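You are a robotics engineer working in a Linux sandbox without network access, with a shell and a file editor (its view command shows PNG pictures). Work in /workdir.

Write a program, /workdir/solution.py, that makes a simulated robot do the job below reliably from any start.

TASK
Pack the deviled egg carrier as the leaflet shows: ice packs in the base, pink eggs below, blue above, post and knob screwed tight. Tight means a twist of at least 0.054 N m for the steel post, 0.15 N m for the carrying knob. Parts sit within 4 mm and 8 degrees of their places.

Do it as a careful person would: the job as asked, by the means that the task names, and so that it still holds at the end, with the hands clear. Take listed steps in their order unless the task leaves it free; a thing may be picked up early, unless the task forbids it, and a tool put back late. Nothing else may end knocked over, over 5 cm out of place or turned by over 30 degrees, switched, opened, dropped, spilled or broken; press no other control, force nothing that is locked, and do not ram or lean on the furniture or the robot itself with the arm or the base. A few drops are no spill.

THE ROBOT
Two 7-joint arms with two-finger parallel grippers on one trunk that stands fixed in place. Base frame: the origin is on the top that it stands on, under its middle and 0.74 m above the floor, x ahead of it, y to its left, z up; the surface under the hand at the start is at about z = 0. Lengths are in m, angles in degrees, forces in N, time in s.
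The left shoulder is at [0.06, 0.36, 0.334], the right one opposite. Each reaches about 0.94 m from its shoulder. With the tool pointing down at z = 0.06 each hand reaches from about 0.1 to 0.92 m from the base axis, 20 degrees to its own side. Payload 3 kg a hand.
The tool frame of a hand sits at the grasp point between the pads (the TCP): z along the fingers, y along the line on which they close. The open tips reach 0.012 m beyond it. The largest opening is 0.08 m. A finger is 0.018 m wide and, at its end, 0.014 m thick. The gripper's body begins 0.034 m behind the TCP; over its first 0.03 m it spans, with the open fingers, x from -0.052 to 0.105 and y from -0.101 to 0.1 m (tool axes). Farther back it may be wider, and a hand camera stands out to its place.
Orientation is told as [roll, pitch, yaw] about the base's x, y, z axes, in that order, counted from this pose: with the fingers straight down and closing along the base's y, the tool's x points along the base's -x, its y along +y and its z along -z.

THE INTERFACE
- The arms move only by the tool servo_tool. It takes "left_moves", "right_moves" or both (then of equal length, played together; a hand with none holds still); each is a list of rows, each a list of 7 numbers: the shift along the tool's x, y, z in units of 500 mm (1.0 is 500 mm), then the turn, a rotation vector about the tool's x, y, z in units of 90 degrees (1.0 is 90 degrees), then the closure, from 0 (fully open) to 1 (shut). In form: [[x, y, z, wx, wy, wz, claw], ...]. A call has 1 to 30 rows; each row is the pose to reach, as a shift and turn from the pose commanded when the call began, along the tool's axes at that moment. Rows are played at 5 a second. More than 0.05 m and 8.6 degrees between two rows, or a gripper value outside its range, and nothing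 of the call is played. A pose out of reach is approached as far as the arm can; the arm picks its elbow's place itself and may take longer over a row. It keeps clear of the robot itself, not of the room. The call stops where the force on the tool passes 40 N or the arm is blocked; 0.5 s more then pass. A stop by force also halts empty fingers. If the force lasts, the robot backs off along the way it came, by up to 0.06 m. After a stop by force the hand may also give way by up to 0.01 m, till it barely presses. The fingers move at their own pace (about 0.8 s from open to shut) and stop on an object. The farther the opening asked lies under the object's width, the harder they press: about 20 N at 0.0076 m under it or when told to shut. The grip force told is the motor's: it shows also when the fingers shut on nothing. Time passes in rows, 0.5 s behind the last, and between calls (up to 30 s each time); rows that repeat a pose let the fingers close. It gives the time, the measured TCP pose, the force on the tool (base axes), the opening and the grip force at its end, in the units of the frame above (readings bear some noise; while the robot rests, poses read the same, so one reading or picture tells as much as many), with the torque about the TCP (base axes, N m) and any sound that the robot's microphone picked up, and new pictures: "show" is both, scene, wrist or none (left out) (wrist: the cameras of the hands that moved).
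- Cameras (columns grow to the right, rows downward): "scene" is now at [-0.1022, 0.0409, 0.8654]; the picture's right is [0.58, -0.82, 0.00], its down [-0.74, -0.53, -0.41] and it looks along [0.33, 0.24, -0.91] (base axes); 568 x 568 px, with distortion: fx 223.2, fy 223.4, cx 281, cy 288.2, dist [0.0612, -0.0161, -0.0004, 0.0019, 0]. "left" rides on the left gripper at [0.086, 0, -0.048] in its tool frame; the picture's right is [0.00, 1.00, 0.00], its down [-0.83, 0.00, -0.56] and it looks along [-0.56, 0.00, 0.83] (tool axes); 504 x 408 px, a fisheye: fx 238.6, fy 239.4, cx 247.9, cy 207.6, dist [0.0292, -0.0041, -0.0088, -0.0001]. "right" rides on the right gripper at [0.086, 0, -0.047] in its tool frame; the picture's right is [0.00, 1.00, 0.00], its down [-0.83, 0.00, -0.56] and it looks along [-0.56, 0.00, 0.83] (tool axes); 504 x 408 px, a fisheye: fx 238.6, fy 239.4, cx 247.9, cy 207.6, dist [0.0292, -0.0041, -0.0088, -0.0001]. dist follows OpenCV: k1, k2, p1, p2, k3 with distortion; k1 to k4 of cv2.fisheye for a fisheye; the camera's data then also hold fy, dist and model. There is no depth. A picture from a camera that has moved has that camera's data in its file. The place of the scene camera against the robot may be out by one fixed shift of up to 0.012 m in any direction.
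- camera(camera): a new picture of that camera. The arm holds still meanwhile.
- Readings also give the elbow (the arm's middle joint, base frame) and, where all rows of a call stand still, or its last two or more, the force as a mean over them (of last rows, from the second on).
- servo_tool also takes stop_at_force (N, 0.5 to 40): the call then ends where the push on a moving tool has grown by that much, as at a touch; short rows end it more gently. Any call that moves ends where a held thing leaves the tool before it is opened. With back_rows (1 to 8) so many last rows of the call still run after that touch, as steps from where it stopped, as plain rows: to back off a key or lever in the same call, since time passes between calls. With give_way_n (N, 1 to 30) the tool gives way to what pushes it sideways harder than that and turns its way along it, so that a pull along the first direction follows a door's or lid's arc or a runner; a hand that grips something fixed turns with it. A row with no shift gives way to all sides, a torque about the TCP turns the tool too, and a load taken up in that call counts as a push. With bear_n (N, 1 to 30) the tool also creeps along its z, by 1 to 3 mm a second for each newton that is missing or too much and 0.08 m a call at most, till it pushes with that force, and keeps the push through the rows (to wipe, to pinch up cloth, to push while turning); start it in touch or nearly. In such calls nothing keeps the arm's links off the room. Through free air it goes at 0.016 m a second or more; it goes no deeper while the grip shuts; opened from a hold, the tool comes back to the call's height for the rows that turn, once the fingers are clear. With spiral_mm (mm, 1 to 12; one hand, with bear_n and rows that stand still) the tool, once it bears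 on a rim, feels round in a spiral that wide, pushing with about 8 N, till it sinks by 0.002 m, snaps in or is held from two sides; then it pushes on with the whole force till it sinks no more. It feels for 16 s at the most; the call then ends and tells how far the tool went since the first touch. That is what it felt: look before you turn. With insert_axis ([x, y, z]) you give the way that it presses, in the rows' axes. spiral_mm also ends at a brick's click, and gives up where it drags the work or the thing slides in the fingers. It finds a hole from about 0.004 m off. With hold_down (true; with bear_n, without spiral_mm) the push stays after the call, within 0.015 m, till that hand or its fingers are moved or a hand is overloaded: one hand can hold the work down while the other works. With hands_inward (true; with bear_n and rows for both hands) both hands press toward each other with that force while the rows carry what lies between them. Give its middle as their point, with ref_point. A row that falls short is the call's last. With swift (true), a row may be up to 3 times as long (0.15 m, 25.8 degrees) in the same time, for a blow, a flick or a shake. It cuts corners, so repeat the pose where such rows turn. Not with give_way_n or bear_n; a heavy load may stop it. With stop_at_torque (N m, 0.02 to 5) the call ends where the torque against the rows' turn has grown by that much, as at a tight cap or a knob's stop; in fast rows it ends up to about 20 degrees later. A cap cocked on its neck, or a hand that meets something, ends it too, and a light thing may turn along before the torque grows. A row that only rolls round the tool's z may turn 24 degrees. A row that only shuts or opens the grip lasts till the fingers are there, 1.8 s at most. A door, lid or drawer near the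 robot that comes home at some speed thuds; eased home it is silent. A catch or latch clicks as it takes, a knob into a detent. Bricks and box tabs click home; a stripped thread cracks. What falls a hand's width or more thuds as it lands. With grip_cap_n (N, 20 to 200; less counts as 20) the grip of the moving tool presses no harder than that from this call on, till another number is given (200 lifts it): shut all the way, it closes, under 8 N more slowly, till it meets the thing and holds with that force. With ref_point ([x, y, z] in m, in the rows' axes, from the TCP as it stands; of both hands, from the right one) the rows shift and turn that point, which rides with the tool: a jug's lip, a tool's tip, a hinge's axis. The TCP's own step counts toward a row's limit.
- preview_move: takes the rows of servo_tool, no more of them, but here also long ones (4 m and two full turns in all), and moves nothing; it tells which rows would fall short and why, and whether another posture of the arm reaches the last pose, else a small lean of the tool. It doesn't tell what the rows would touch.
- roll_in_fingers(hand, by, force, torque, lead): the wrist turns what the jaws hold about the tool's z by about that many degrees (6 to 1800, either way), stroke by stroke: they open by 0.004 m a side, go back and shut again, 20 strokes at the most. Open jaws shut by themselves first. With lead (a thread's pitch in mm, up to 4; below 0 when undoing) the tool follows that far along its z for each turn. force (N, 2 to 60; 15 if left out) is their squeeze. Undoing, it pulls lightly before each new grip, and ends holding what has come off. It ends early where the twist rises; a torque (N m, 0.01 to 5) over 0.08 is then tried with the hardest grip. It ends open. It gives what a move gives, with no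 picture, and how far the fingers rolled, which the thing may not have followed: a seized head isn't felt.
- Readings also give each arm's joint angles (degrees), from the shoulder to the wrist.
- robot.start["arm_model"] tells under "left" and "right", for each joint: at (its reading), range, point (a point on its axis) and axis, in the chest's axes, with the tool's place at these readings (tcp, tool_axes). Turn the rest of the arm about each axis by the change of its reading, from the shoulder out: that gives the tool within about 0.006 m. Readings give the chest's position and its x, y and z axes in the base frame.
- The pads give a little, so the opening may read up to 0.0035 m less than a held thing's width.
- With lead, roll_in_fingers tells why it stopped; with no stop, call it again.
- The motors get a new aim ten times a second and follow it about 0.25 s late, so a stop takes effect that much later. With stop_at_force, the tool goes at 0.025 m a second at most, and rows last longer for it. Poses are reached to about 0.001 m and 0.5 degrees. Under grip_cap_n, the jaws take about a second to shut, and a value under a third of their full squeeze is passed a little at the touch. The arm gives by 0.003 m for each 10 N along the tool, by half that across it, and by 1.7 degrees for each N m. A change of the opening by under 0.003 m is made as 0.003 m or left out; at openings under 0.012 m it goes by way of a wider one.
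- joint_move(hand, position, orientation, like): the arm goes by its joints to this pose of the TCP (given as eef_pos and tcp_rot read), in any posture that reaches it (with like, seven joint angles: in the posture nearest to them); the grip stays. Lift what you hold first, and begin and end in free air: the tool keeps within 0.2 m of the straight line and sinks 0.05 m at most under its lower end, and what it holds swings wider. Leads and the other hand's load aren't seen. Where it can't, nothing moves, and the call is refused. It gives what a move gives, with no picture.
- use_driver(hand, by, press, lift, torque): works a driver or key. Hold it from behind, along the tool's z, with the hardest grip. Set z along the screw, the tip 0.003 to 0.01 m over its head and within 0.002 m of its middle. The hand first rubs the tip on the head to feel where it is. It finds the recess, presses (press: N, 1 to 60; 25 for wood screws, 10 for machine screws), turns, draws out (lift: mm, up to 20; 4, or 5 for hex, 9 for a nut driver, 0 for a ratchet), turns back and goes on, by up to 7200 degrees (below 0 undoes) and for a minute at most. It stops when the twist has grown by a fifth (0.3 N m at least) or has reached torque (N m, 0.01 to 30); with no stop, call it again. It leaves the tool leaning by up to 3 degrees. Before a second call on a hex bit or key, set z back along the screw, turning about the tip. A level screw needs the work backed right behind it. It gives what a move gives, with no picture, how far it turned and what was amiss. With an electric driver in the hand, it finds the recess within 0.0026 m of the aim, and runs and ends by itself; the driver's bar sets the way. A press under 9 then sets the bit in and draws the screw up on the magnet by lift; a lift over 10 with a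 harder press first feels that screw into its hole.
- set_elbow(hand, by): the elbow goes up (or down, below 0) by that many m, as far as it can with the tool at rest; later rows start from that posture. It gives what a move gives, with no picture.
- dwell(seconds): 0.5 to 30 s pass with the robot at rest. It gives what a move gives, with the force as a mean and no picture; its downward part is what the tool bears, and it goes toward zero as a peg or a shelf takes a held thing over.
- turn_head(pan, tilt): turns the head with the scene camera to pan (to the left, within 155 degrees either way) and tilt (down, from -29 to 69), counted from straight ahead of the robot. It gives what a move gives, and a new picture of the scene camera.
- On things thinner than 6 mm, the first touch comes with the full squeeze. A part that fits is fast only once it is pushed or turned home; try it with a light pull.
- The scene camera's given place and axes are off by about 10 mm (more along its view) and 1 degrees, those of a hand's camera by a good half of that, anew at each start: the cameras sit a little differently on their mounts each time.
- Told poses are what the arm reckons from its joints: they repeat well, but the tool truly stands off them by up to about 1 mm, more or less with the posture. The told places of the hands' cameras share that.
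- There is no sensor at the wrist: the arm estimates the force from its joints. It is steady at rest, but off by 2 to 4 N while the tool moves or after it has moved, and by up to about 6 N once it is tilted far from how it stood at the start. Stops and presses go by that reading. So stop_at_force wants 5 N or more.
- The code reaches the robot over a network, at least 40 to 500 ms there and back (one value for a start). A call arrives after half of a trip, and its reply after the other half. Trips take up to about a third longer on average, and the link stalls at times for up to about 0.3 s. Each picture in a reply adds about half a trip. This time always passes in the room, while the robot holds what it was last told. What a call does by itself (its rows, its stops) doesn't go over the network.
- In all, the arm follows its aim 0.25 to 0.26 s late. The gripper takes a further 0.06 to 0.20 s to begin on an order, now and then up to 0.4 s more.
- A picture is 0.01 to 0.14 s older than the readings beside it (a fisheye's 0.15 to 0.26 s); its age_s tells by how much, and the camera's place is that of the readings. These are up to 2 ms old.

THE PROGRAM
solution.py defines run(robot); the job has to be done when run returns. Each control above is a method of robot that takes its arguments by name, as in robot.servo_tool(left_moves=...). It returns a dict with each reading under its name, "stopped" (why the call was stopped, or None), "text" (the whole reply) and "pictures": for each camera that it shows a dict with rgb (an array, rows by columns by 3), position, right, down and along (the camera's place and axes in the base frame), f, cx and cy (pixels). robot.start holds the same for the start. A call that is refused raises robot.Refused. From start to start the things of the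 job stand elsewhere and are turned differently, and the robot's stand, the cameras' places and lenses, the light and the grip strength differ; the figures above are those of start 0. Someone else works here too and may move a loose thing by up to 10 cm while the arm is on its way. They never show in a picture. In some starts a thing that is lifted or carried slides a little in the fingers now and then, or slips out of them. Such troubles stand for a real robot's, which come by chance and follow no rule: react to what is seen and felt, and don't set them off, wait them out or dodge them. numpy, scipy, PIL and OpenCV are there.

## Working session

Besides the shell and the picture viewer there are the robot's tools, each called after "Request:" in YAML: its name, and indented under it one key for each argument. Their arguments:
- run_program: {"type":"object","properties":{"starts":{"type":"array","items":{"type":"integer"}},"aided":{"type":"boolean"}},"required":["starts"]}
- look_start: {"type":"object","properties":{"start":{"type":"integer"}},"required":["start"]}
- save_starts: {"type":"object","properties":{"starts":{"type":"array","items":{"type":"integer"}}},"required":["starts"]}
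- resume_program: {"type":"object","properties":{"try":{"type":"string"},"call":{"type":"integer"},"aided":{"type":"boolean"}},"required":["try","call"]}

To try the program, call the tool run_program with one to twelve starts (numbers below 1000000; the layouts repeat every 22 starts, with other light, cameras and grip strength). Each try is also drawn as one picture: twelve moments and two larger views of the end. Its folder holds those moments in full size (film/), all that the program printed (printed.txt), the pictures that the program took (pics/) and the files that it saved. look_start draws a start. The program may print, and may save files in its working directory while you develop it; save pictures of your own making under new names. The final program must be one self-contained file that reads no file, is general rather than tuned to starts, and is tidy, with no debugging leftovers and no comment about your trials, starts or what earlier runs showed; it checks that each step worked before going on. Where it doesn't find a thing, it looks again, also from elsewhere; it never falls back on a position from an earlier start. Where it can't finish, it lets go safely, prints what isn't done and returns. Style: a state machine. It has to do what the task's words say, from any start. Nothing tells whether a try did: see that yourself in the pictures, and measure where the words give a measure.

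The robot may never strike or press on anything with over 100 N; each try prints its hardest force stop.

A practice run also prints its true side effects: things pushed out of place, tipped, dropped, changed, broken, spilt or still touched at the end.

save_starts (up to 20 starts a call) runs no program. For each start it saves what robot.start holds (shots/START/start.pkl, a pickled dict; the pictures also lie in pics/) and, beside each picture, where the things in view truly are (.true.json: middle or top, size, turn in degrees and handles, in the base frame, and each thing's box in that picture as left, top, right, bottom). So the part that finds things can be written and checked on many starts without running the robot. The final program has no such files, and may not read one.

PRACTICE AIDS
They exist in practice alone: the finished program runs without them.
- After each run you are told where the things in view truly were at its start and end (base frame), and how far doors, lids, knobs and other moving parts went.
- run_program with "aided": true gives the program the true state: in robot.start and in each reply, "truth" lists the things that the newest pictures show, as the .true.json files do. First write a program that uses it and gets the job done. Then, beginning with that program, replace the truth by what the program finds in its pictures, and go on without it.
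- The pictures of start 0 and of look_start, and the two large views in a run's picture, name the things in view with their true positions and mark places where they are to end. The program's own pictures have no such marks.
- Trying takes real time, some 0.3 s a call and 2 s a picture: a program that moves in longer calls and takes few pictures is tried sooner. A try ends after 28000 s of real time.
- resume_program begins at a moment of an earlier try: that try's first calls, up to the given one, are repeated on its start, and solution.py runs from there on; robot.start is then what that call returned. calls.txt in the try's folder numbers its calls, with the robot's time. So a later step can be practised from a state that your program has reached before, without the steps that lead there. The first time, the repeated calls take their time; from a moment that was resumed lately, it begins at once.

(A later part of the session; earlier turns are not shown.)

Request:
run_program:
  starts: [660,683,706,731,756,783,809,832]

```text
start 660: the program ran to its end; ended at 1086 s after 484 calls; force stops 0; side effects: none; picture: runs/053_start660/film.png
truly, at the start (base frame, m): carrier base middle [0.301, 0.43, 0.017], turned -89.0 degrees; ice pack middle [0.414, 0.416, 0.01], turned -83.0 degrees; ice pack middle [0.47, 0.419, 0.01], turned -90.0 degrees; egg tray middle [0.183, 0.202, 0.021], turned -4.0 degrees; pink deviled egg middle [0.382, 0.609, 0.026], turned 149.0 degrees; pink deviled egg middle [0.311, 0.766, 0.016], turned -42.0 degrees; pink deviled egg middle [0.298, 0.646, 0.026], turned 96.0 degrees; egg tray middle [0.424, 0.264, 0.021], turned -88.0 degrees; blue deviled egg middle [0.27, 0.562, 0.026], turned 85.0 degrees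; blue deviled egg middle [0.144, 0.465, 0.016], turned -64.0 degrees; blue deviled egg middle [0.168, 0.662, 0.016], turned -176.0 degrees; blue deviled egg middle [0.42, 0.535, 0.016], turned 173.0 degrees; clear cover middle [0.545, 0.069, 0.054], turned 107.0 degrees; steel post middle [0.238, 0.073, 0.066], turned -78.0 degrees; carrying knob middle [0.389, 0.041, 0.017], turned 161.0 degrees; leaflet middle [0.629, 0.443, 0.133], turned -91.0 degrees
truly, at the end (base frame, m): carrier base middle [0.412, 0.448, 0.017], turned -95.0 degrees; egg tray middle [0.412, 0.448, 0.091], turned -94.0 degrees; pink deviled egg middle [0.445, 0.406, 0.046], turned 86.0 degrees; pink deviled egg middle [0.45, 0.483, 0.046], turned 86.0 degrees; pink deviled egg middle [0.373, 0.412, 0.046], turned -94.0 degrees; egg tray middle [0.412, 0.448, 0.049], turned -95.0 degrees; blue deviled egg middle [0.372, 0.412, 0.088], turned -94.0 degrees; blue deviled egg middle [0.444, 0.407, 0.088], turned -94.0 degrees; blue deviled egg middle [0.45, 0.485, 0.088], turned 86.0 degrees; blue deviled egg middle [0.379, 0.49, 0.088], turned -95.0 degrees; clear cover middle [0.412, 0.448, 0.077], turned 85.0 degrees; carrying knob middle [0.412, 0.448, 0.147], turned 122.0 degrees
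 1086 s  the carrier is packed
calls 485 real 1655 cpu 60 MB 269

start 683: the program ran to its end; ended at 1215 s after 589 calls; force stops 0; side effects: none; picture: runs/053_start683/film.png
truly, at the start (base frame, m): carrier base middle [0.226, 0.15, 0.017], turned -86.0 degrees; ice pack middle [0.349, 0.133, 0.01], turned -97.0 degrees; ice pack middle [0.428, 0.093, 0.01], turned -92.0 degrees; egg tray middle [0.221, -0.045, 0.021], turned -103.0 degrees; pink deviled egg middle [0.077, 0.196, 0.016], turned 150.0 degrees; pink deviled egg middle [0.269, 0.293, 0.026], turned -99.0 degrees; pink deviled egg middle [0.25, 0.38, 0.026], turned 112.0 degrees; pink deviled egg middle [0.519, 0.423, 0.016], turned 124.0 degrees; egg tray middle [0.393, -0.068, 0.021], turned -91.0 degrees; blue deviled egg middle [0.25, 0.463, 0.016], turned 44.0 degrees; blue deviled egg middle [0.19, 0.296, 0.026], turned -111.0 degrees; blue deviled egg middle [0.342, 0.382, 0.026], turned 75.0 degrees; blue deviled egg middle [0.375, 0.293, 0.026], turned 161.0 degrees; clear cover middle [0.485, -0.242, 0.054], turned -94.0 degrees; steel post middle [0.209, -0.282, 0.066], turned -86.0 degrees; carrying knob middle [0.146, -0.173, 0.017], turned -141.0 degrees
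truly, at the end (base frame, m): carrier base middle [0.337, 0.127, 0.017], turned -93.0 degrees; egg tray middle [0.337, 0.127, 0.049], turned -92.0 degrees; pink deviled egg middle [0.3, 0.09, 0.046], turned -92.0 degrees; pink deviled egg middle [0.372, 0.087, 0.046], turned 87.0 degrees; egg tray middle [0.337, 0.127, 0.091], turned -92.0 degrees; blue deviled egg middle [0.3, 0.09, 0.088], turned -92.0 degrees; blue deviled egg middle [0.372, 0.087, 0.088], turned -92.0 degrees; blue deviled egg middle [0.303, 0.167, 0.088], turned 88.0 degrees; blue deviled egg middle [0.375, 0.165, 0.088], turned 88.0 degrees; clear cover middle [0.338, 0.127, 0.077], turned -93.0 degrees; steel post middle [0.337, 0.127, 0.082], turned -63.0 degrees; carrying knob middle [0.337, 0.127, 0.147], turned -179.0 degrees
  233 s  trouble in put: the right arm was stopped on its way: stopped (right hand): the held thing left the t
  233 s  trouble in recover: the tray has slipped out of the fingers
  840 s  trouble in put: the cover stays on the rim of the base
 1215 s  the carrier is packed
calls 590 real 1904 cpu 77 MB 272

start 706: the program ran to its end; ended at 1006 s after 494 calls; force stops 0; side effects: none; picture: runs/053_start706/film.png
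truly, at the start (base frame, m): carrier base middle [0.301, 0.44, 0.017], turned -91.0 degrees; ice pack middle [0.419, 0.423, 0.01], turned -95.0 degrees; ice pack middle [0.472, 0.421, 0.01], turned -91.0 degrees; egg tray middle [0.262, 0.26, 0.021], turned -77.0 degrees; pink deviled egg middle [0.162, 0.439, 0.016], turned 90.0 degrees; pink deviled egg middle [0.173, 0.528, 0.016], turned 75.0 degrees; pink deviled egg middle [0.521, 0.769, 0.016], turned 178.0 degrees; pink deviled egg middle [0.468, 0.667, 0.026], turned -164.0 degrees; egg tray middle [0.421, 0.267, 0.021], turned -90.0 degrees; blue deviled egg middle [0.087, 0.586, 0.016], turned -25.0 degrees; blue deviled egg middle [0.244, 0.655, 0.026], turned -43.0 degrees; blue deviled egg middle [0.294, 0.787, 0.016], turned -104.0 degrees; blue deviled egg middle [0.392, 0.572, 0.026], turned 45.0 degrees; clear cover middle [0.467, 0.051, 0.054], turned 119.0 degrees; steel post middle [0.245, 0.06, 0.066], turned -76.0 degrees; carrying knob middle [0.118, 0.176, 0.017], turned 164.0 degrees
truly, at the end (base frame, m): carrier base middle [0.41, 0.451, 0.017], turned -92.0 degrees; egg tray middle [0.411, 0.451, 0.091], turned -92.0 degrees; pink deviled egg middle [0.445, 0.411, 0.046], turned 88.0 degrees; pink deviled egg middle [0.373, 0.413, 0.046], turned 89.0 degrees; egg tray middle [0.41, 0.451, 0.049], turned -92.0 degrees; blue deviled egg middle [0.446, 0.41, 0.088], turned -92.0 degrees; blue deviled egg middle [0.448, 0.488, 0.088], turned -93.0 degrees; blue deviled egg middle [0.375, 0.491, 0.088], turned -94.0 degrees; blue deviled egg middle [0.373, 0.414, 0.088], turned -91.0 degrees; clear cover middle [0.41, 0.45, 0.077], turned 88.0 degrees; carrying knob middle [0.41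, 0.451, 0.147], turned -169.0 degrees
 1006 s  the carrier is packed
calls 495 real 1547 cpu 59 MB 285

start 731: the program ran to its end; ended at 1115 s after 517 calls; force stops 0; side effects: none; picture: runs/053_start731/film.png
truly, at the start (base frame, m): carrier base middle [0.22, 0.128, 0.017], turned 179.0 degrees; ice pack middle [0.389, 0.133, 0.01], turned 98.0 degrees; ice pack middle [0.476, 0.143, 0.01], turned 81.0 degrees; egg tray middle [0.274, -0.08, 0.021], turned -95.0 degrees; pink deviled egg middle [0.048, 0.215, 0.016], turned -149.0 degrees; pink deviled egg middle [0.385, 0.338, 0.026], turned -17.0 degrees; pink deviled egg middle [0.31, 0.491, 0.016], turned -127.0 degrees; pink deviled egg middle [0.594, 0.365, 0.016], turned -66.0 degrees; egg tray middle [0.432, -0.023, 0.021], turned -82.0 degrees; blue deviled egg middle [0.257, 0.308, 0.026], turned -97.0 degrees; blue deviled egg middle [0.25, 0.395, 0.026], turned 56.0 degrees; blue deviled egg middle [0.479, 0.29, 0.026], turned 19.0 degrees; blue deviled egg middle [0.385, 0.264, 0.026], turned -106.0 degrees; clear cover middle [0.524, -0.279, 0.054], turned 99.0 degrees; steel post middle [0.212, -0.252, 0.066], turned -113.0 degrees; carrying knob middle [0.156, 0.02, 0.017], turned 21.0 degrees
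truly, at the end (base frame, m): carrier base middle [0.351, 0.143, 0.017], turned 178.0 degrees; egg tray middle [0.351, 0.143, 0.091], turned -2.0 degrees; pink deviled egg middle [0.312, 0.108, 0.046], turned -180.0 degrees; pink deviled egg middle [0.389, 0.107, 0.046], turned -1.0 degrees; egg tray middle [0.351, 0.143, 0.049], turned -2.0 degrees; blue deviled egg middle [0.313, 0.18, 0.088], turned -1.0 degrees; blue deviled egg middle [0.31, 0.108, 0.088], turned -2.0 degrees; blue deviled egg middle [0.391, 0.177, 0.088], turned -1.0 degrees; blue deviled egg middle [0.389, 0.105, 0.088], turned 179.0 degrees; clear cover middle [0.351, 0.143, 0.077], turned 178.0 degrees; steel post middle [0.351, 0.143, 0.082], turned -62.0 degrees; carrying knob middle [0.351, 0.143, 0.147], turned 5.0 degrees
  220 s  trouble in take: the tray is not where it was
  438 s  trouble in take: the fingers did not close on the post
 1115 s  the carrier is packed
calls 518 real 1753 cpu 66 MB 255

start 756: the program ran to its end; ended at 1027 s after 474 calls; force stops 0; side effects: none; picture: runs/053_start756/film.png
truly, at the start (base frame, m): carrier base middle [0.253, 0.146, 0.017], turned -85.0 degrees; ice pack middle [0.393, 0.108, 0.01], turned -112.0 degrees; ice pack middle [0.487, 0.101, 0.01], turned -84.0 degrees; egg tray middle [0.268, -0.029, 0.021], turned -95.0 degrees; pink deviled egg middle [0.337, 0.461, 0.016], turned 57.0 degrees; pink deviled egg middle [0.052, 0.224, 0.016], turned -32.0 degrees; pink deviled egg middle [0.385, 0.293, 0.026], turned -87.0 degrees; pink deviled egg middle [0.557, 0.409, 0.016], turned 106.0 degrees; egg tray middle [0.428, -0.077, 0.021], turned -92.0 degrees; blue deviled egg middle [0.475,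 0.296, 0.026], turned -7.0 degrees; blue deviled egg middle [0.27, 0.279, 0.026], turned -48.0 degrees; blue deviled egg middle [0.447, 0.451, 0.016], turned -76.0 degrees; blue deviled egg middle [0.25, 0.422, 0.018], turned -36.0 degrees; clear cover middle [0.421, -0.282, 0.054], turned -75.0 degrees; steel post middle [0.237, -0.275, 0.066], turned -68.0 degrees; carrying knob middle [0.091, -0.091, 0.017], turned 3.0 degrees
truly, at the end (base frame, m): carrier base middle [0.363, 0.146, 0.017], turned -94.0 degrees; egg tray middle [0.363, 0.146, 0.049], turned -94.0 degrees; pink deviled egg middle [0.396, 0.105, 0.046], turned -94.0 degrees; pink deviled egg middle [0.329, 0.188, 0.046], turned -94.0 degrees; pink deviled egg middle [0.325, 0.109, 0.046], turned -94.0 degrees; egg tray middle [0.363, 0.146, 0.091], turned -95.0 degrees; blue deviled egg middle [0.33, 0.188, 0.088], turned 86.0 degrees; blue deviled egg middle [0.324, 0.11, 0.088], turned 85.0 degrees; blue deviled egg middle [0.403, 0.181, 0.088], turned -95.0 degrees; blue deviled egg middle [0.396, 0.103, 0.088], turned -96.0 degrees; clear cover middle [0.363, 0.145, 0.077], turned -94.0 degrees; carrying knob middle [0.363, 0.146, 0.147], turned 81.0 degrees
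 1027 s  the carrier is packed
calls 475 real 1560 cpu 53 MB 244

start 783: the program ran to its end; ended at 1145 s after 502 calls; force stops 0; side effects: none; picture: runs/053_start783/film.png
truly, at the start (base frame, m): carrier base middle [0.249, 0.138, 0.017], turned -90.0 degrees; ice pack middle [0.376, 0.12, 0.01], turned -73.0 degrees; ice pack middle [0.468, 0.112, 0.01], turned -80.0 degrees; egg tray middle [0.272, -0.074, 0.021], turned -84.0 degrees; pink deviled egg middle [0.169, 0.418, 0.016], turned -126.0 degrees; pink deviled egg middle [0.258, 0.478, 0.016], turned -163.0 degrees; pink deviled egg middle [0.422, 0.448, 0.016], turned -78.0 degrees; pink deviled egg middle [0.339, 0.477, 0.016], turned -91.0 degrees; egg tray middle [0.424, -0.053, 0.021], turned -88.0 degrees; blue deviled egg middle [0.28, 0.399, 0.026], turned 17.0 degrees; blue deviled egg middle [0.103, 0.197, 0.016], turned -93.0 degrees; blue deviled egg middle [0.533, 0.439, 0.016], turned -168.0 degrees; blue deviled egg middle [0.421, 0.239, 0.018], turned -14.0 degrees; clear cover middle [0.406, -0.271, 0.054], turned -95.0 degrees; steel post middle [0.151, -0.129, 0.066], turned -62.0 degrees; carrying knob middle [0.568, -0.197, 0.017], turned 172.0 degrees
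truly, at the end (base frame, m): carrier base middle [0.33, 0.118, 0.017], turned -95.0 degrees; egg tray middle [0.33, 0.118, 0.049], turned -94.0 degrees; pink deviled egg middle [0.363, 0.076, 0.046], turned -94.0 degrees; pink deviled egg middle [0.291, 0.082, 0.046], turned 86.0 degrees; egg tray middle [0.33, 0.118, 0.091], turned -95.0 degrees; blue deviled egg middle [0.369, 0.154, 0.088], turned 86.0 degrees; blue deviled egg middle [0.362, 0.077, 0.088], turned -96.0 degrees; blue deviled egg middle [0.297, 0.161, 0.088], turned 85.0 degrees; blue deviled egg middle [0.291, 0.083, 0.088], turned -95.0 degrees; clear cover middle [0.33, 0.119, 0.077], turned -95.0 degrees; steel post middle [0.33, 0.118, 0.082], turned -34.0 degrees; carrying knob middle [0.33, 0.118, 0.147], turned 39.0 degrees
 1145 s  the carrier is packed
calls 503 real 1707 cpu 57 MB 243

start 809: the program ran to its end; ended at 1257 s after 539 calls; force stops 0; side effects: none; picture: runs/053_start809/film.png
truly, at the start (base frame, m): carrier base middle [0.25, 0.096, 0.017], turned -89.0 degrees; ice pack middle [0.356, 0.095, 0.01], turned -96.0 degrees; ice pack middle [0.427, 0.086, 0.01], turned -90.0 degrees; egg tray middle [0.217, -0.075, 0.021], turned -88.0 degrees; pink deviled egg middle [0.297, 0.223, 0.026], turned 26.0 degrees; pink deviled egg middle [0.396, 0.214, 0.026], turned -42.0 degrees; pink deviled egg middle [0.059, 0.216, 0.016], turned -176.0 degrees; pink deviled egg middle [0.348, 0.428, 0.016], turned -1.0 degrees; egg tray middle [0.38, -0.072, 0.021], turned -93.0 degrees; blue deviled egg middle [0.121, 0.051, 0.016], turned -3.0 degrees; blue deviled egg middle [0.399, 0.361, 0.018], turned 7.0 degrees; blue deviled egg middle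 [0.118, 0.13, 0.016], turned -68.0 degrees; blue deviled egg middle [0.488, 0.335, 0.016], turned -93.0 degrees; clear cover middle [0.391, -0.3, 0.054], turned -145.0 degrees; steel post middle [0.236, -0.246, 0.066], turned -59.0 degrees; carrying knob middle [0.102, -0.136, 0.017], turned -135.0 degrees
truly, at the end (base frame, m): carrier base middle [0.249, 0.09, 0.017], turned -91.0 degrees; egg tray middle [0.248, 0.09, 0.049], turned -90.0 degrees; pink deviled egg middle [0.284, 0.051, 0.046], turned -90.0 degrees; pink deviled egg middle [0.212, 0.051, 0.046], turned -91.0 degrees; egg tray middle [0.248, 0.09, 0.091], turned -91.0 degrees; blue deviled egg middle [0.212, 0.052, 0.088], turned 91.0 degrees; blue deviled egg middle [0.283, 0.051, 0.088], turned 89.0 degrees; blue deviled egg middle [0.212, 0.13, 0.088], turned -90.0 degrees; blue deviled egg middle [0.284, 0.129, 0.088], turned -91.0 degrees; clear cover middle [0.248, 0.09, 0.077], turned -91.0 degrees; carrying knob middle [0.249, 0.09, 0.147], turned 101.0 degrees
  494 s  trouble in take: the fingers did not get down to the grip
 1257 s  the carrier is packed
calls 540 real 1857 cpu 82 MB 244

start 832: the program ran to its end; ended at 1154 s after 540 calls; force stops 0; side effects: none; picture: runs/053_start832/film.png
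truly, at the start (base frame, m): carrier base middle [0.297, 0.145, 0.017], turned -90.0 degrees; ice pack middle [0.407, 0.127, 0.01], turned -86.0 degrees; ice pack middle [0.476, 0.16, 0.01], turned -97.0 degrees; egg tray middle [0.287, -0.019, 0.021], turned -91.0 degrees; pink deviled egg middle [0.414, 0.466, 0.016], turned 43.0 degrees; pink deviled egg middle [0.322, 0.285, 0.026], turned -107.0 degrees; pink deviled egg middle [0.202, 0.267, 0.026], turned -174.0 degrees; pink deviled egg middle [0.23, 0.478, 0.016], turned -80.0 degrees; egg tray middle [0.435, -0.035, 0.021], turned -90.0 degrees; blue deviled egg middle [0.156, 0.115, 0.016], turned -62.0 degrees; blue deviled egg middle [0.299, 0.36, 0.026], turned -102.0 degrees; blue deviled egg middle [0.529, 0.466, 0.016], turned 138.0 degrees; blue deviled egg middle [0.15, 0.199, 0.016], turned -3.0 degrees; clear cover middle [0.503, -0.257, 0.054], turned 87.0 degrees; steel post middle [0.195, -0.267, 0.066], turned -83.0 degrees; carrying knob middle [0.325, -0.229, 0.017], turned 109.0 degrees
truly, at the end (base frame, m): carrier base middle [0.359, 0.148, 0.017], turned -93.0 degrees; egg tray middle [0.359, 0.148, 0.049], turned -92.0 degrees; pink deviled egg middle [0.322, 0.11, 0.046], turned 88.0 degrees; pink deviled egg middle [0.393, 0.108, 0.046], turned -92.0 degrees; egg tray middle [0.359, 0.148, 0.091], turned -93.0 degrees; blue deviled egg middle [0.325, 0.189, 0.088], turned -91.0 degrees; blue deviled egg middle [0.321, 0.111, 0.088], turned -92.0 degrees; blue deviled egg middle [0.397, 0.185, 0.088], turned 87.0 degrees; blue deviled egg middle [0.393, 0.107, 0.088], turned -95.0 degrees; clear cover middle [0.36, 0.148, 0.077], turned 87.0 degrees; steel post middle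 [0.359, 0.148, 0.082], turned -93.0 degrees; carrying knob middle [0.359, 0.148, 0.147], turned 16.0 degrees
  178 s  trouble in put: the right arm was stopped on its way: stopped (right hand): the held thing left the t
  178 s  trouble in recover: the ice pack has slipped out of the fingers
  801 s  trouble in put: the right arm was stopped on its way: stopped (right hand): the held thing left the t
  801 s  trouble in recover: the cover has slipped out of the fingers
 1154 s  the carrier is packed
calls 541 real 1784 cpu 66 MB 267
```

```bash
cd /workdir; cat src/a_arm.py src/b_room.py src/c_view.py
```

```text
"""Packs the deviled egg carrier: ice packs, lower tray, pink eggs, post, upper tray, blue eggs, cover, knob.

Lengths are in metres and angles in degrees unless a name says otherwise. Poses are 4 x 4 matrices in the base frame.
"""
import contextlib
import heapq
import itertools
from dataclasses import dataclass
from functools import cached_property

import cv2
import numpy as np
from scipy.optimize import least_squares
from scipy.sparse.csgraph import dijkstra
from scipy.spatial.distance import cdist
from scipy.spatial.transform import Rotation

HANDS = ('left', 'right')
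OTHER = {'left': 'right', 'right': 'left'}


# ---------------------------------------------------------------------------------------------------------------------
# Poses
# ---------------------------------------------------------------------------------------------------------------------

def spin(axis, radians):
    """Rotation matrices about one coordinate axis, for any array of angles."""
    cos, sin = np.cos(radians), np.sin(radians)
    a, b = (axis + 1) % 3, (axis + 2) % 3
    out = np.zeros(np.shape(radians) + (3, 3))
    out[..., axis, axis] = 1
    out[..., a, a] = out[..., b, b] = cos
    out[..., a, b], out[..., b, a] = -sin, sin
    return out


def pose(x=0., y=0., z=0., yaw=0., pitch=0., roll=0.):
    out = np.eye(4)
    out[:3, :3] = spin(2, np.radians(yaw)) @ spin(1, np.radians(pitch)) @ spin(0, np.radians(roll))
    out[:3, 3] = x, y, z
    return out


SAME = np.eye(4)
HALF_TURN = pose(yaw=180)
DOWN = np.diag([-1., 1., -1., 1.])


def shifted(frame, by):
    out = frame.copy()
    out[..., :3, 3] += by
    return out


def carried(frame, points):
    return points @ np.swapaxes(frame[..., :3, :3], -1, -2) + frame[..., None, :3, 3]


def yaw_of(frame):
    return float(np.degrees(np.arctan2(frame[1, 0], frame[0, 0])))


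def tilt_of(frame):
    return float(np.degrees(np.arccos(min(1., abs(frame[2, 2])))))


def wrapped(angle, period=360.):
    return (angle + period / 2) % period - period / 2


def apart(a, b):
    return float(np.hypot(*(a[:2, 3] - b[:2, 3])))


def turn_between(a, b):
    return float(np.degrees(Rotation.from_matrix(a[:3, :3].T @ b[:3, :3]).magnitude()))


def between(a, b, shares):
    """Poses on the straight way from a to b."""
    shares = np.asarray(shares, float)[:, None]
    turn = Rotation.from_matrix(a[:3, :3].T @ b[:3, :3]).as_rotvec()
    out = np.tile(np.eye(4), (len(shares), 1, 1))
    out[:, :3, :3] = a[:3, :3] @ Rotation.from_rotvec(shares * turn).as_matrix()
    out[:, :3, 3] = a[:3, 3] + shares * (b[:3, 3] - a[:3, 3])
    return out


# ---------------------------------------------------------------------------------------------------------------------
# The arms: kinematics and shape
# ---------------------------------------------------------------------------------------------------------------------

SHOULDER = {'left': np.array([.06, .36, .334]), 'right': np.array([.06, -.36, .334])}
JOINT_SIGN = {'left': np.array([-1., 1, -1, 1, -1, 1, -1]), 'right': np.ones(7)}
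JOINT_LOW = np.array([-164., -99, -164, 6, -164, -33, -209])
JOINT_HIGH = np.array([164., 99, 164, 174, 164, 179, 119])
JOINT_SPARE = np.array([10., 6, 10, 3, 5, 4, 14])
LINK = np.array([[0, 0, 0], [0, 0, 0], [0, 0, .316], [.0825, 0, 0], [-.0825, 0, .384], [0, 0, 0], [-.088, 0, 0]])
TOOL_LENGTH = .207


def link_frames(hand, joints):
    """Frames of the seven links and of the tool, for any array of postures."""
    angles = np.radians(np.asarray(joints, float) * JOINT_SIGN[hand])
    frames = np.zeros(angles.shape[:-1] + (8, 4, 4))
    frames[..., 3, 3] = 1
    axes, place = np.eye(3), SHOULDER[hand]
    for j in range(7):
        place = place + axes @ LINK[j]
        axes = axes @ spin(1 if j % 2 else 2, angles[..., j])
        frames[..., j, :3, :3], frames[..., j, :3, 3] = axes, place
    frames[..., 7, :3, :3], frames[..., 7, :3, 3] = axes, place + axes[..., 2] * TOOL_LENGTH
    return frames


def tool_at(hand, joints):
    return link_frames(hand, joints)[..., 7, :, :]


def postures(hand, tool, last_joint=None):
    """All postures that reach a tool pose with room to the joint limits, in closed form over the last joint."""
    if last_joint is None:
        last_joint = np.arange(JOINT_LOW[6] + JOINT_SPARE[6], JOINT_HIGH[6] - JOINT_SPARE[6], 3.)
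    a7 = np.radians(last_joint * JOINT_SIGN[hand][6])
    wrist_axes = tool[:3, :3] @ spin(2, -a7)
    reach = tool[:3, 3] - tool[:3, 2] * TOOL_LENGTH - wrist_axes @ LINK[6] - SHOULDER[hand]
    upper, fore = np.linalg.norm(LINK[2] + LINK[3]), np.linalg.norm(LINK[4])
    bend = np.arctan2(LINK[3, 0], LINK[2, 2]) + np.arctan2(LINK[3, 0], LINK[4, 2])
    found = []
    with np.errstate(invalid='ignore'):
        a4 = np.pi + bend - np.arccos((upper ** 2 + fore ** 2 - (reach ** 2).sum(1)) / (2 * upper * fore))
        in_fore = (LINK[2] + LINK[3]) @ spin(1, a4) + LINK[4]
        in_wrist = np.einsum('nji,nj->ni', wrist_axes, reach)
        side = np.sign(in_fore[:, 0])
        for flip in (1, -1):
            a6 = (np.arctan2(-in_wrist[:, 0], in_wrist[:, 2])
                  + flip * np.arccos(in_fore[:, 2] / np.hypot(in_wrist[:, 0], in_wrist[:, 2])))
            turned = np.einsum('nij,nj->ni', spin(1, a6), in_wrist)
            a5 = np.arctan2(-turned[:, 1] * side, turned[:, 0] * side)
            axes = wrist_axes @ spin(1, -a6) @ spin(2, -a5) @ spin(1, -a4)
            for lean in (1, -1):
                a1 = np.arctan2(lean * axes[:, 1, 2], lean * axes[:, 0, 2])
                a2 = lean * np.arccos(np.clip(axes[:, 2, 2], -1, 1))
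                a3 = np.arctan2(lean * axes[:, 2, 1], -lean * axes[:, 2, 0])
                found.append(np.stack([a1, a2, a3, a4, a5, a6, a7], 1))
        joints = np.degrees(np.vstack(found)) * JOINT_SIGN[hand]
        joints[:, 5] = (joints[:, 5] + 90) % 360 - 90
        return joints[((joints >= JOINT_LOW + JOINT_SPARE) & (joints <= JOINT_HIGH - JOINT_SPARE)).all(1)]


def strain(joints):
    """How awkward postures are: 0 for an upright, unwound arm that is far from its limits."""
    joints = np.asarray(joints)
    room = np.minimum(joints - JOINT_LOW, JOINT_HIGH - joints) / JOINT_SPARE
    return ((np.abs(joints[..., 2]) + np.abs(joints[..., 4])) / 100 + np.abs(joints[..., 6]) / 600
            + (np.clip(2.5 - room, 0, None) ** 2).sum(-1) / 4)


def balls(start, end, count, radius):
    return np.column_stack([np.linspace(start, end, count), np.full(count, radius)])


LINK_BALLS = {
    0: balls((0, -.05, -.06), (0, -.05, -.06), 1, .06),
    1: np.vstack([balls((0, -.075, 0), (0, .075, 0), 3, .06), balls((0, 0, .07), (0, 0, .19), 3, .06)]),
    2: np.vstack([balls((0, 0, -.09), (0, 0, -.04), 2, .06), balls((.04, .04, -.025), (.0825, .07, 0), 2, .062)]),
    3: np.vstack([balls((0, 0, 0), (0, -.07, 0), 2, .062), balls((-.05, -.035, .035), (-.0825, 0, .11), 3, .06)]),
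    4: np.vstack([balls((0, 0, -.22), (0, .04, -.17), 2, .056), balls((0, .075, -.13), (0, .09, -.06), 3, .036),
                  balls((0, .02, 0), (0, .082, 0), 2, .053)]),
    5: np.vstack([balls((-.04, 0, 0), (-.088, 0, .02), 2, .053), balls((-.088, 0, -.04), (-.088, 0, 0), 2, .05)]),
}
HAND_BALLS = np.vstack([
    balls((-.009, -.09, -.047), (-.009, .09, -.047), 13, .012), balls((.009, -.09, -.047), (.009, .09, -.047), 13, .012),
    balls((0, -.073, -.072), (0, .073, -.072), 7, .031), balls((0, -.073, -.098), (0, .073, -.098), 5, .031),
    balls((-.04, -.007, -.056), (-.04, .007, -.056), 2, .013), balls((-.035, 0, -.075), (.05, 0, -.09), 4, .02),
    balls((.085, 0, -.062), (.097, 0, -.068), 2, .017), balls((.075, 0, -.085), (.095, 0, -.085), 2, .018),
    balls((0, 0, -.135), (0, 0, -.135), 1, .046), balls((0, -.072, -.135), (0, .072, -.135), 5, .026)])
TRUNK_BALLS = np.vstack([balls((0, 0, .1), (-.1, 0, .87), 16, .035), balls((-.1, 0, .88), (-.1, 0, .88), 1, .07)]
                        + [balls((.06, y, .06), (.06, y, .12), 2, .075) for y in (-.36, .36)]
                        + [balls((.06, y, .17), (.06, y, .26), 4, .06) for y in (-.36, .36)])


def finger_balls(opening):
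    one = np.vstack([balls((-.003, .007, .005), (.003, .007, .005), 2, .0072),
                     balls((-.003, .007, -.005), (.003, .007, -.005), 2, .0072),
                     balls((0, .011, -.014), (0, .017, -.026), 2, .0105)]) + (0, opening / 2, 0, 0)
    return np.vstack([one, one * (1, -1, 1, 1)])


def placed_balls(frame, shape):
    centres = carried(frame, shape[..., :3])
    return np.concatenate([centres, np.broadcast_to(shape[..., 3:], centres.shape[:-1] + (1,))], -1)


def arm_balls(hand, frames, links=tuple(LINK_BALLS)):
    """Balls that fill an arm's links. The left arm is the mirror image of the right one."""
    mirror = (1, JOINT_SIGN[hand][0], 1, 1)
    return np.concatenate([placed_balls(frames[..., link, :, :], LINK_BALLS[link] * mirror) for link in links], -2)


def whole_arm(hand, joints):
    frames = link_frames(hand, joints)
    return np.vstack([arm_balls(hand, frames), placed_balls(frames[7], np.vstack([HAND_BALLS, finger_balls(.08)]))])


def ball_gap(these, those):
    """For each set of moving balls, the least gap to one set of fixed balls."""
    gaps = (cdist(these[..., :3].reshape(-1, 3), those[:, :3]) - those[:, 3]).min(1).reshape(these.shape[:-1])
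    return (gaps - these[..., 3]).min(-1)


# ---------------------------------------------------------------------------------------------------------------------
# Free room and ways through it
# ---------------------------------------------------------------------------------------------------------------------

FAR_ENOUGH = .04
ARM_MARGIN = .025
HAND_MARGIN = .003
WALL_MARGIN = .006
TRUNK_MARGIN = .012
TRAVEL_MARGIN = .02
LOAD_TILT = 40.


def box(frame, half_x, half_y, top, corner=0., slope=0.):
    """An upright box that stands on the table, with rounded corners and a top that may rise along its x."""
    return [frame[0, 3], frame[1, 3], np.radians(yaw_of(frame)), half_x, half_y, corner, top, slope]


ROBOT_FEET = [box(pose(0, 0), .075, .045, .12, .02), box(pose(.02, .36), .115, .1, .022, .03),
              box(pose(.02, -.36), .115, .1, .022, .03)]


def plan_distance(points, boxes):
    """Signed distance in plan view between points and boxes, pair by pair, and each point's x along its box."""
    dx, dy = points[..., 0] - boxes[..., 0], points[..., 1] - boxes[..., 1]
    cos, sin = np.cos(boxes[..., 2]), np.sin(boxes[..., 2])
    along = dx * cos + dy * sin
    qx = np.abs(along) - boxes[..., 3] + boxes[..., 5]
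    qy = np.abs(dy * cos - dx * sin) - boxes[..., 4] + boxes[..., 5]
    return np.hypot(qx.clip(0), qy.clip(0)) + np.maximum(qx, qy).clip(None, 0) - boxes[..., 5], along


def box_gap(spheres, boxes):
    """For each set of balls, the least gap to any box, counted up to FAR_ENOUGH."""
    flat = spheres.reshape(-1, 4)
    gaps = np.full(len(flat), FAR_ENOUGH)
    tops = boxes[:, 6] + boxes[:, 7] * boxes[:, 3]
    low = np.flatnonzero(flat[:, 2] - flat[:, 3] < tops.max() + FAR_ENOUGH)
    reach = flat[low, 3:] + FAR_ENOUGH
    near = cdist(flat[low, :2], boxes[:, :2]) < np.hypot(boxes[:, 3], boxes[:, 4]) + reach
    ball, which = np.nonzero(near & (flat[low, 2:3] - reach < tops))
    points, boxes = flat[low[ball]], boxes[which]
    side, along = plan_distance(points, boxes)
    above = (points[:, 2] - boxes[:, 6] - boxes[:, 7] * along) / np.hypot(1, boxes[:, 7])
    distance = np.hypot(side.clip(0), above.clip(0)) + np.maximum(side, above).clip(None, 0)
    np.minimum.at(gaps, low[ball], distance - points[:, 3])
    return gaps.reshape(spheres.shape[:-1]).min(-1)


def hand_shape(opening):
    return np.vstack([HAND_BALLS + (0, 0, 0, HAND_MARGIN), finger_balls(opening)])


class Space:
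    """The room that one arm has between the table, the walls, things on the table and the rest of the robot."""

    def __init__(self, hand, walls, boxes, other_joints=None, opening=.08, load=None, load_up=None):
        self.hand, self.walls, self.load_up = hand, walls, load_up
        self.boxes = np.array(ROBOT_FEET + list(boxes))
        self.other = None if other_joints is None else whole_arm(OTHER[hand], other_joints) + (0, 0, 0, .03)
        self.tool_shape = np.vstack([hand_shape(opening)] + ([] if load is None else [load]))

    def room_gap(self, spheres):
        to_walls = (self.walls - WALL_MARGIN - spheres[..., :2]).min(-1)
        gap = np.minimum((np.minimum(to_walls, spheres[..., 2]) - spheres[..., 3]).min(-1), box_gap(spheres, self.boxes))
        return gap if self.other is None else np.minimum(gap, ball_gap(spheres, self.other))

    def tool_gap(self, tools, shapes=None):
        spheres = placed_balls(tools, self.tool_shape if shapes is None else shapes)
        return np.minimum(self.room_gap(spheres), ball_gap(spheres, TRUNK_BALLS) - TRUNK_MARGIN)

    def arm_gap(self, frames):
        links = self.room_gap(arm_balls(self.hand, frames, (1, 2, 3, 4, 5)) + (0, 0, 0, ARM_MARGIN))
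        trunk = ball_gap(arm_balls(self.hand, frames, (2, 3, 4, 5)), TRUNK_BALLS)
        upper = arm_balls(self.hand, frames, (0, 1))[..., None, :, :]
        outer = np.concatenate([arm_balls(self.hand, frames, (4, 5)) + (0, 0, 0, ARM_MARGIN),
                                placed_balls(frames[..., 7, :, :], self.tool_shape[::2])], -2)[..., None, :]
        own = (np.linalg.norm(outer[..., :3] - upper[..., :3], axis=-1) - outer[..., 3] - upper[..., 3]).min((-1, -2))
        return np.minimum(links, np.minimum(trunk, own))

    def gap(self, joints):
        frames = link_frames(self.hand, joints)
        return np.minimum(self.tool_gap(frames[..., 7, :, :]), self.arm_gap(frames))

    def free_postures(self, tool, margin=0., count=40):
        """The least strained postures at a tool pose whose links keep clear, best first."""
        options = postures(self.hand, tool)
        options = options[np.argsort(strain(options))]
        options = options[::len(options) // count + 1]
        return options[self.arm_gap(link_frames(self.hand, options)) > margin] if len(options) else options

    def route(self, start, goal, tries=120):
        """Postures that lead from start to goal through free room, or None."""
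        ends = np.array([start, goal])
        end_gaps = self.gap(ends)
        end_tilt = self.load_tilt(ends).max()

        def passable(joints):
            eased = (end_gaps - .002 + .0006 * cdist(joints, ends, 'chebyshev')).min(1)
            return (self.gap(joints) > np.minimum(eased, TRAVEL_MARGIN)) & (self.load_tilt(joints) < end_tilt + LOAD_TILT)

        def open_line(a, b):
            line = np.linspace(a, b, int(np.abs(b - a) @ (1, 1, .7, .8, .4, .4, .2) / 2.5) + 3)
            return passable(line[2::5]).all() and passable(line).all()

        if open_line(start, goal):
            return [goal]
        escapes = [(0, 0, rise) for rise in (.04, .09, .15, .22, .32)] + [(-.05, 0, .04), (0, -.05, .02)]
        tools, shares = tool_at(self.hand, ends), (.3, .5, .7)
        stops = [(shifted(tool, by), end) for tool, end in zip(tools, ends) for by in escapes]
        stops += [(shifted(tool, (0, 0, rise)), start + share * (goal - start))
                  for tool, share in zip(between(*tools, shares), shares) for rise in (.04, .15)]
        stops = [nearest_posture(self.hand, tool, like) for tool, like in stops]
        nodes = np.array([start, goal] + [joints for joints in stops if joints is not None])
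        dice = np.random.default_rng(0)
        for spread in (0, 15, 35):
            if spread:
                pairs, share = dice.choice(nodes, (2, 150)), dice.random((150, 1))
                extra = pairs[0] * share + pairs[1] * (1 - share) + dice.normal(0, spread, (150, 7))
                extra = extra.clip(JOINT_LOW + JOINT_SPARE, JOINT_HIGH - JOINT_SPARE)
                nodes = np.vstack([nodes, extra[passable(extra)][:30]])
            way = lazy_search(nodes, open_line, tries)
            if way is not None:
                return way
        return None

    def load_tilt(self, joints):
        if self.load_up is None:
            return np.zeros(len(joints))
        return np.degrees(np.arccos((tool_at(self.hand, joints)[:, 2, :3] @ self.load_up).clip(-1, 1)))


def nearest_posture(hand, tool, like, within=75.):
    """The posture at a tool pose that is most like a given one, or None if there is only a quite different one."""
    last = (like[6] + np.arange(-45, 45.1, 1.)).clip(JOINT_LOW[6] + JOINT_SPARE[6], JOINT_HIGH[6] - JOINT_SPARE[6])
    options = postures(hand, tool, last)
    options = options[np.abs(options - like).max(1, initial=0) < within]
    return options[np.argmin(((options - like) ** 2).sum(1))] if len(options) else None


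def lazy_search(nodes, open_line, tries):
    """The quickest chain from node 0 to node 1, where a link is only tested once the best chain needs it."""
    cost = cdist(nodes, nodes, 'chebyshev') + .2 * cdist(nodes, nodes) + 40
    cost[0, 1] = cost[1, 0] = 0
    tested = set()
    for _ in range(tries):
        before = dijkstra(cost, indices=1, return_predecessors=True)[1]
        if before[0] < 0:
            return None
        chain = [0]
        while chain[-1] != 1:
            chain.append(before[chain[-1]])
        for a, b in zip(chain, chain[1:]):
            if (a, b) not in tested and not open_line(nodes[a], nodes[b]):
                cost[a, b] = cost[b, a] = 0
                break
            tested.add((a, b))
        else:
            return list(nodes[chain[1:]])
    return None


# ---------------------------------------------------------------------------------------------------------------------
# Pictures
# ---------------------------------------------------------------------------------------------------------------------

# Each material's range of tints, as log(red / green) and log(blue / green) counted from the table's wood.
TINTS = {'wood': ((.02, .06), (-.1, -.38)), 'white': ((-.27, .37), (-.24, .2)), 'teal': ((-.62, .35), (-2.5, .2)),
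         'navy': ((-.68, .95), (-1., 1.2)), 'blue': ((-.48, .48), (-.68, .68)), 'pink': ((.04, .47), (.3, .56)),
         'yolk': ((-.07, -.6), (0, -1.5)), 'red': ((.6, -.1), (2., .2)), 'green': ((-.7, -.4), (-1.8, -.5))}
SHADES = {'pale': 3, 'dark': -2}


class Camera:
    """What is learnt about one camera: how it truly sits on its mount, and how it renders the table's wood."""

    def __init__(self):
        self.fix = np.zeros(6)
        self.wood = None


class View:
    """One picture with its geometry. Pixels that show the robot itself or the lens's border are masked out."""

    def __init__(self, picture, camera, robot_balls):
        self.camera = camera
        self.rgb = np.asarray(picture['rgb'])
        self.told_place = np.array(picture['position'], float)
        axes = np.array([picture['right'], picture['down'], picture['along']], float).T
        self.told_axes = Rotation.from_matrix(axes).as_matrix()
        self.focal = np.array([picture['f'], picture['fy']])
        self.centre = np.array([picture['cx'], picture['cy']])
        self.dist = np.array(picture['dist'], float)
        self.fisheye = picture['model'] == 'fisheye'
        self.aim()
        self.clear = self.clear_pixels(robot_balls)
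        red, green, blue = cv2.split(np.log(cv2.GaussianBlur(self.rgb.astype(np.float32), (0, 0), .7) + 3))
        self.tint = np.dstack([red - green, blue - green, (red + green + blue) / 3])

    @cached_property
    def shares(self):
        """For each material, how likely each pixel is to show it."""
        tints, weights = self.tint[..., :2] - self.camera.wood[:2].astype(np.float32), []
        for start, end in np.float32(list(TINTS.values())):
            along = ((tints - start) @ (end - start) / ((end - start) ** 2).sum()).clip(0, 1)
            miss = ((tints - start - along[..., None] * (end - start)) ** 2).sum(-1)
            weights.append(1 / (miss + .003) ** 2)
        return dict(zip(TINTS, np.uint8(255 * (weights / np.sum(weights, 0)))))

    def likeness(self, look):
        """An image that is about 1 higher on surfaces of that look than beside them."""
        if look == 'cool':
            return ((np.float32(self.camera.wood[0] - .06) - self.tint[..., 0]) / .2).clip(0, 1)
        if look in SHADES:
            return SHADES[look] * self.tint[..., 2]
        return sum(self.shares[name] / np.float32(255) for name in look.split())

    def aim(self):
        self.place = self.told_place + self.told_axes @ self.camera.fix[:3]
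        self.axes = self.told_axes @ cv2.Rodrigues(self.camera.fix[3:])[0]

    def project(self, points):
        seen, k = (points - self.place) @ self.axes, self.dist
        if self.fisheye:
            radius = np.hypot(seen[..., 0], seen[..., 1]) + 1e-12
            angle = np.arctan2(radius, seen[..., 2])
            bent = angle * np.polyval([*k[3::-1], 1], np.minimum(angle, 1.3) ** 2)
            return seen[..., :2] * (bent / radius)[..., None] * self.focal + self.centre
        flat = seen[..., :2] / np.maximum(seen[..., 2:], 1e-3)
        square = (flat ** 2).sum(-1, keepdims=True)
        bent = flat * np.polyval([k[4], k[1], k[0], 1], np.minimum(square, 3.5))
        return (bent + 2 * flat * (flat @ k[[3, 2]])[..., None] + square * k[[3, 2]]) * self.focal + self.centre

    def sight(self, pixels):
        """Directions of a hand camera's pixels, in the camera's own axes."""
        flat = (pixels - self.centre) / self.focal
        bent = np.linalg.norm(flat, axis=-1, keepdims=True) + 1e-12
        angle = bent
        for _ in range(6):
            angle = bent / np.polyval([*self.dist[3::-1], 1], angle ** 2)
        return np.concatenate([flat * np.sin(angle) / bent, np.cos(angle)], -1)

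    def clear_pixels(self, robot_balls):
        clear = np.full(self.rgb.shape[:2], 0 if self.fisheye else 1, np.uint8)
        if self.fisheye:
            cv2.circle(clear, tuple(int(v) for v in self.centre), int(1.08 * self.focal[0]), 1, -1)
            clear[int(self.centre[1] + .58 * self.focal[1]):] = 0
        clear[:2] = clear[-2:] = clear[:, :2] = clear[:, -2:] = 0
        turns = np.linspace(0, 2 * np.pi, 12, endpoint=False)
        for *middle, radius in robot_balls:
            way = np.array(middle) - self.place
            if way @ self.axes[:, 2] > radius / 2 and np.linalg.norm(way) > 1.5 * radius:
                across = np.linalg.svd(way[None])[2][1:]
                rim = middle + 1.1 * radius * np.column_stack([np.cos(turns), np.sin(turns)]) @ across
                cv2.fillPoly(clear, [self.project(rim).clip(-3000, 3000).round().astype(np.int32)], 0)
        return clear

    def sample(self, image, points, pixels=None):
        """An image's values where points are seen, and whether they are in clear view."""
        pixels = self.project(points) if pixels is None else pixels
        grid = pixels.reshape(len(pixels), -1, 2).clip(-9, 3000).astype(np.float32)
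        values = cv2.remap(image, grid, None, cv2.INTER_LINEAR).reshape(pixels.shape[:-1] + image.shape[2:])
        return values, cv2.remap(self.clear, grid, None, cv2.INTER_NEAREST).reshape(pixels.shape[:-1]) > 0


def table_grid(xs, ys, height=0.):
    return np.stack([*np.meshgrid(xs, ys, indexing='ij'), np.full((len(xs), len(ys)), height)], -1)


def learn_wood(views):
    """Notes for each camera the tint of the table, which is the reddest of the large surfaces that it sees."""
    grid = table_grid(np.arange(.05, .7, .01), np.arange(-.4, .9, .01))
    for camera in {view.camera for view in views}:
        samples = [view.sample(view.tint, grid) for view in views if view.camera is camera]
        tints = np.vstack([tint[seen] for tint, seen in samples] + [np.zeros((1, 3))])
        low, high = np.percentile(tints[:, 0], (65, 90))
        camera.wood = np.median(tints[(tints[:, 0] >= low) & (tints[:, 0] <= high)], 0)


def find_walls(views):
    """The x of the back wall and the y of the left wall: the lines at which the table's wood ends. None if unseen."""
    lines = np.arange(0, 1.1, .003), np.arange(-.6, 1.4, .003)
    support = [np.zeros(len(line)) for line in lines]
    for view in views:
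        tint, seen = view.sample(view.tint, table_grid(*lines))
        red = cv2.blur(tint[..., 0] - view.camera.wood[0], (3, 3))
        for axis in (0, 1):
            inner, outer = np.roll(red, 3, axis), np.roll(red, -3, axis)
            wood = seen & (np.abs(red) < .09)
            ends = np.roll(wood, 3, axis) & np.roll(wood, 8, axis) & np.roll(seen, -3, axis) & (inner - outer > .08)
            beyond = np.roll(wood, -12, axis)
            support[axis] += ((inner - outer).clip(0, .2) / .2 * ends - 2 * beyond).sum(1 - axis)
    support = [np.convolve(counts, np.ones(3) / 3, 'same') for counts in support]
    if min(counts.max() for counts in support) < 12:
        return None
    return np.array([line[np.argmax(counts)] for line, counts in zip(lines, support)])
```

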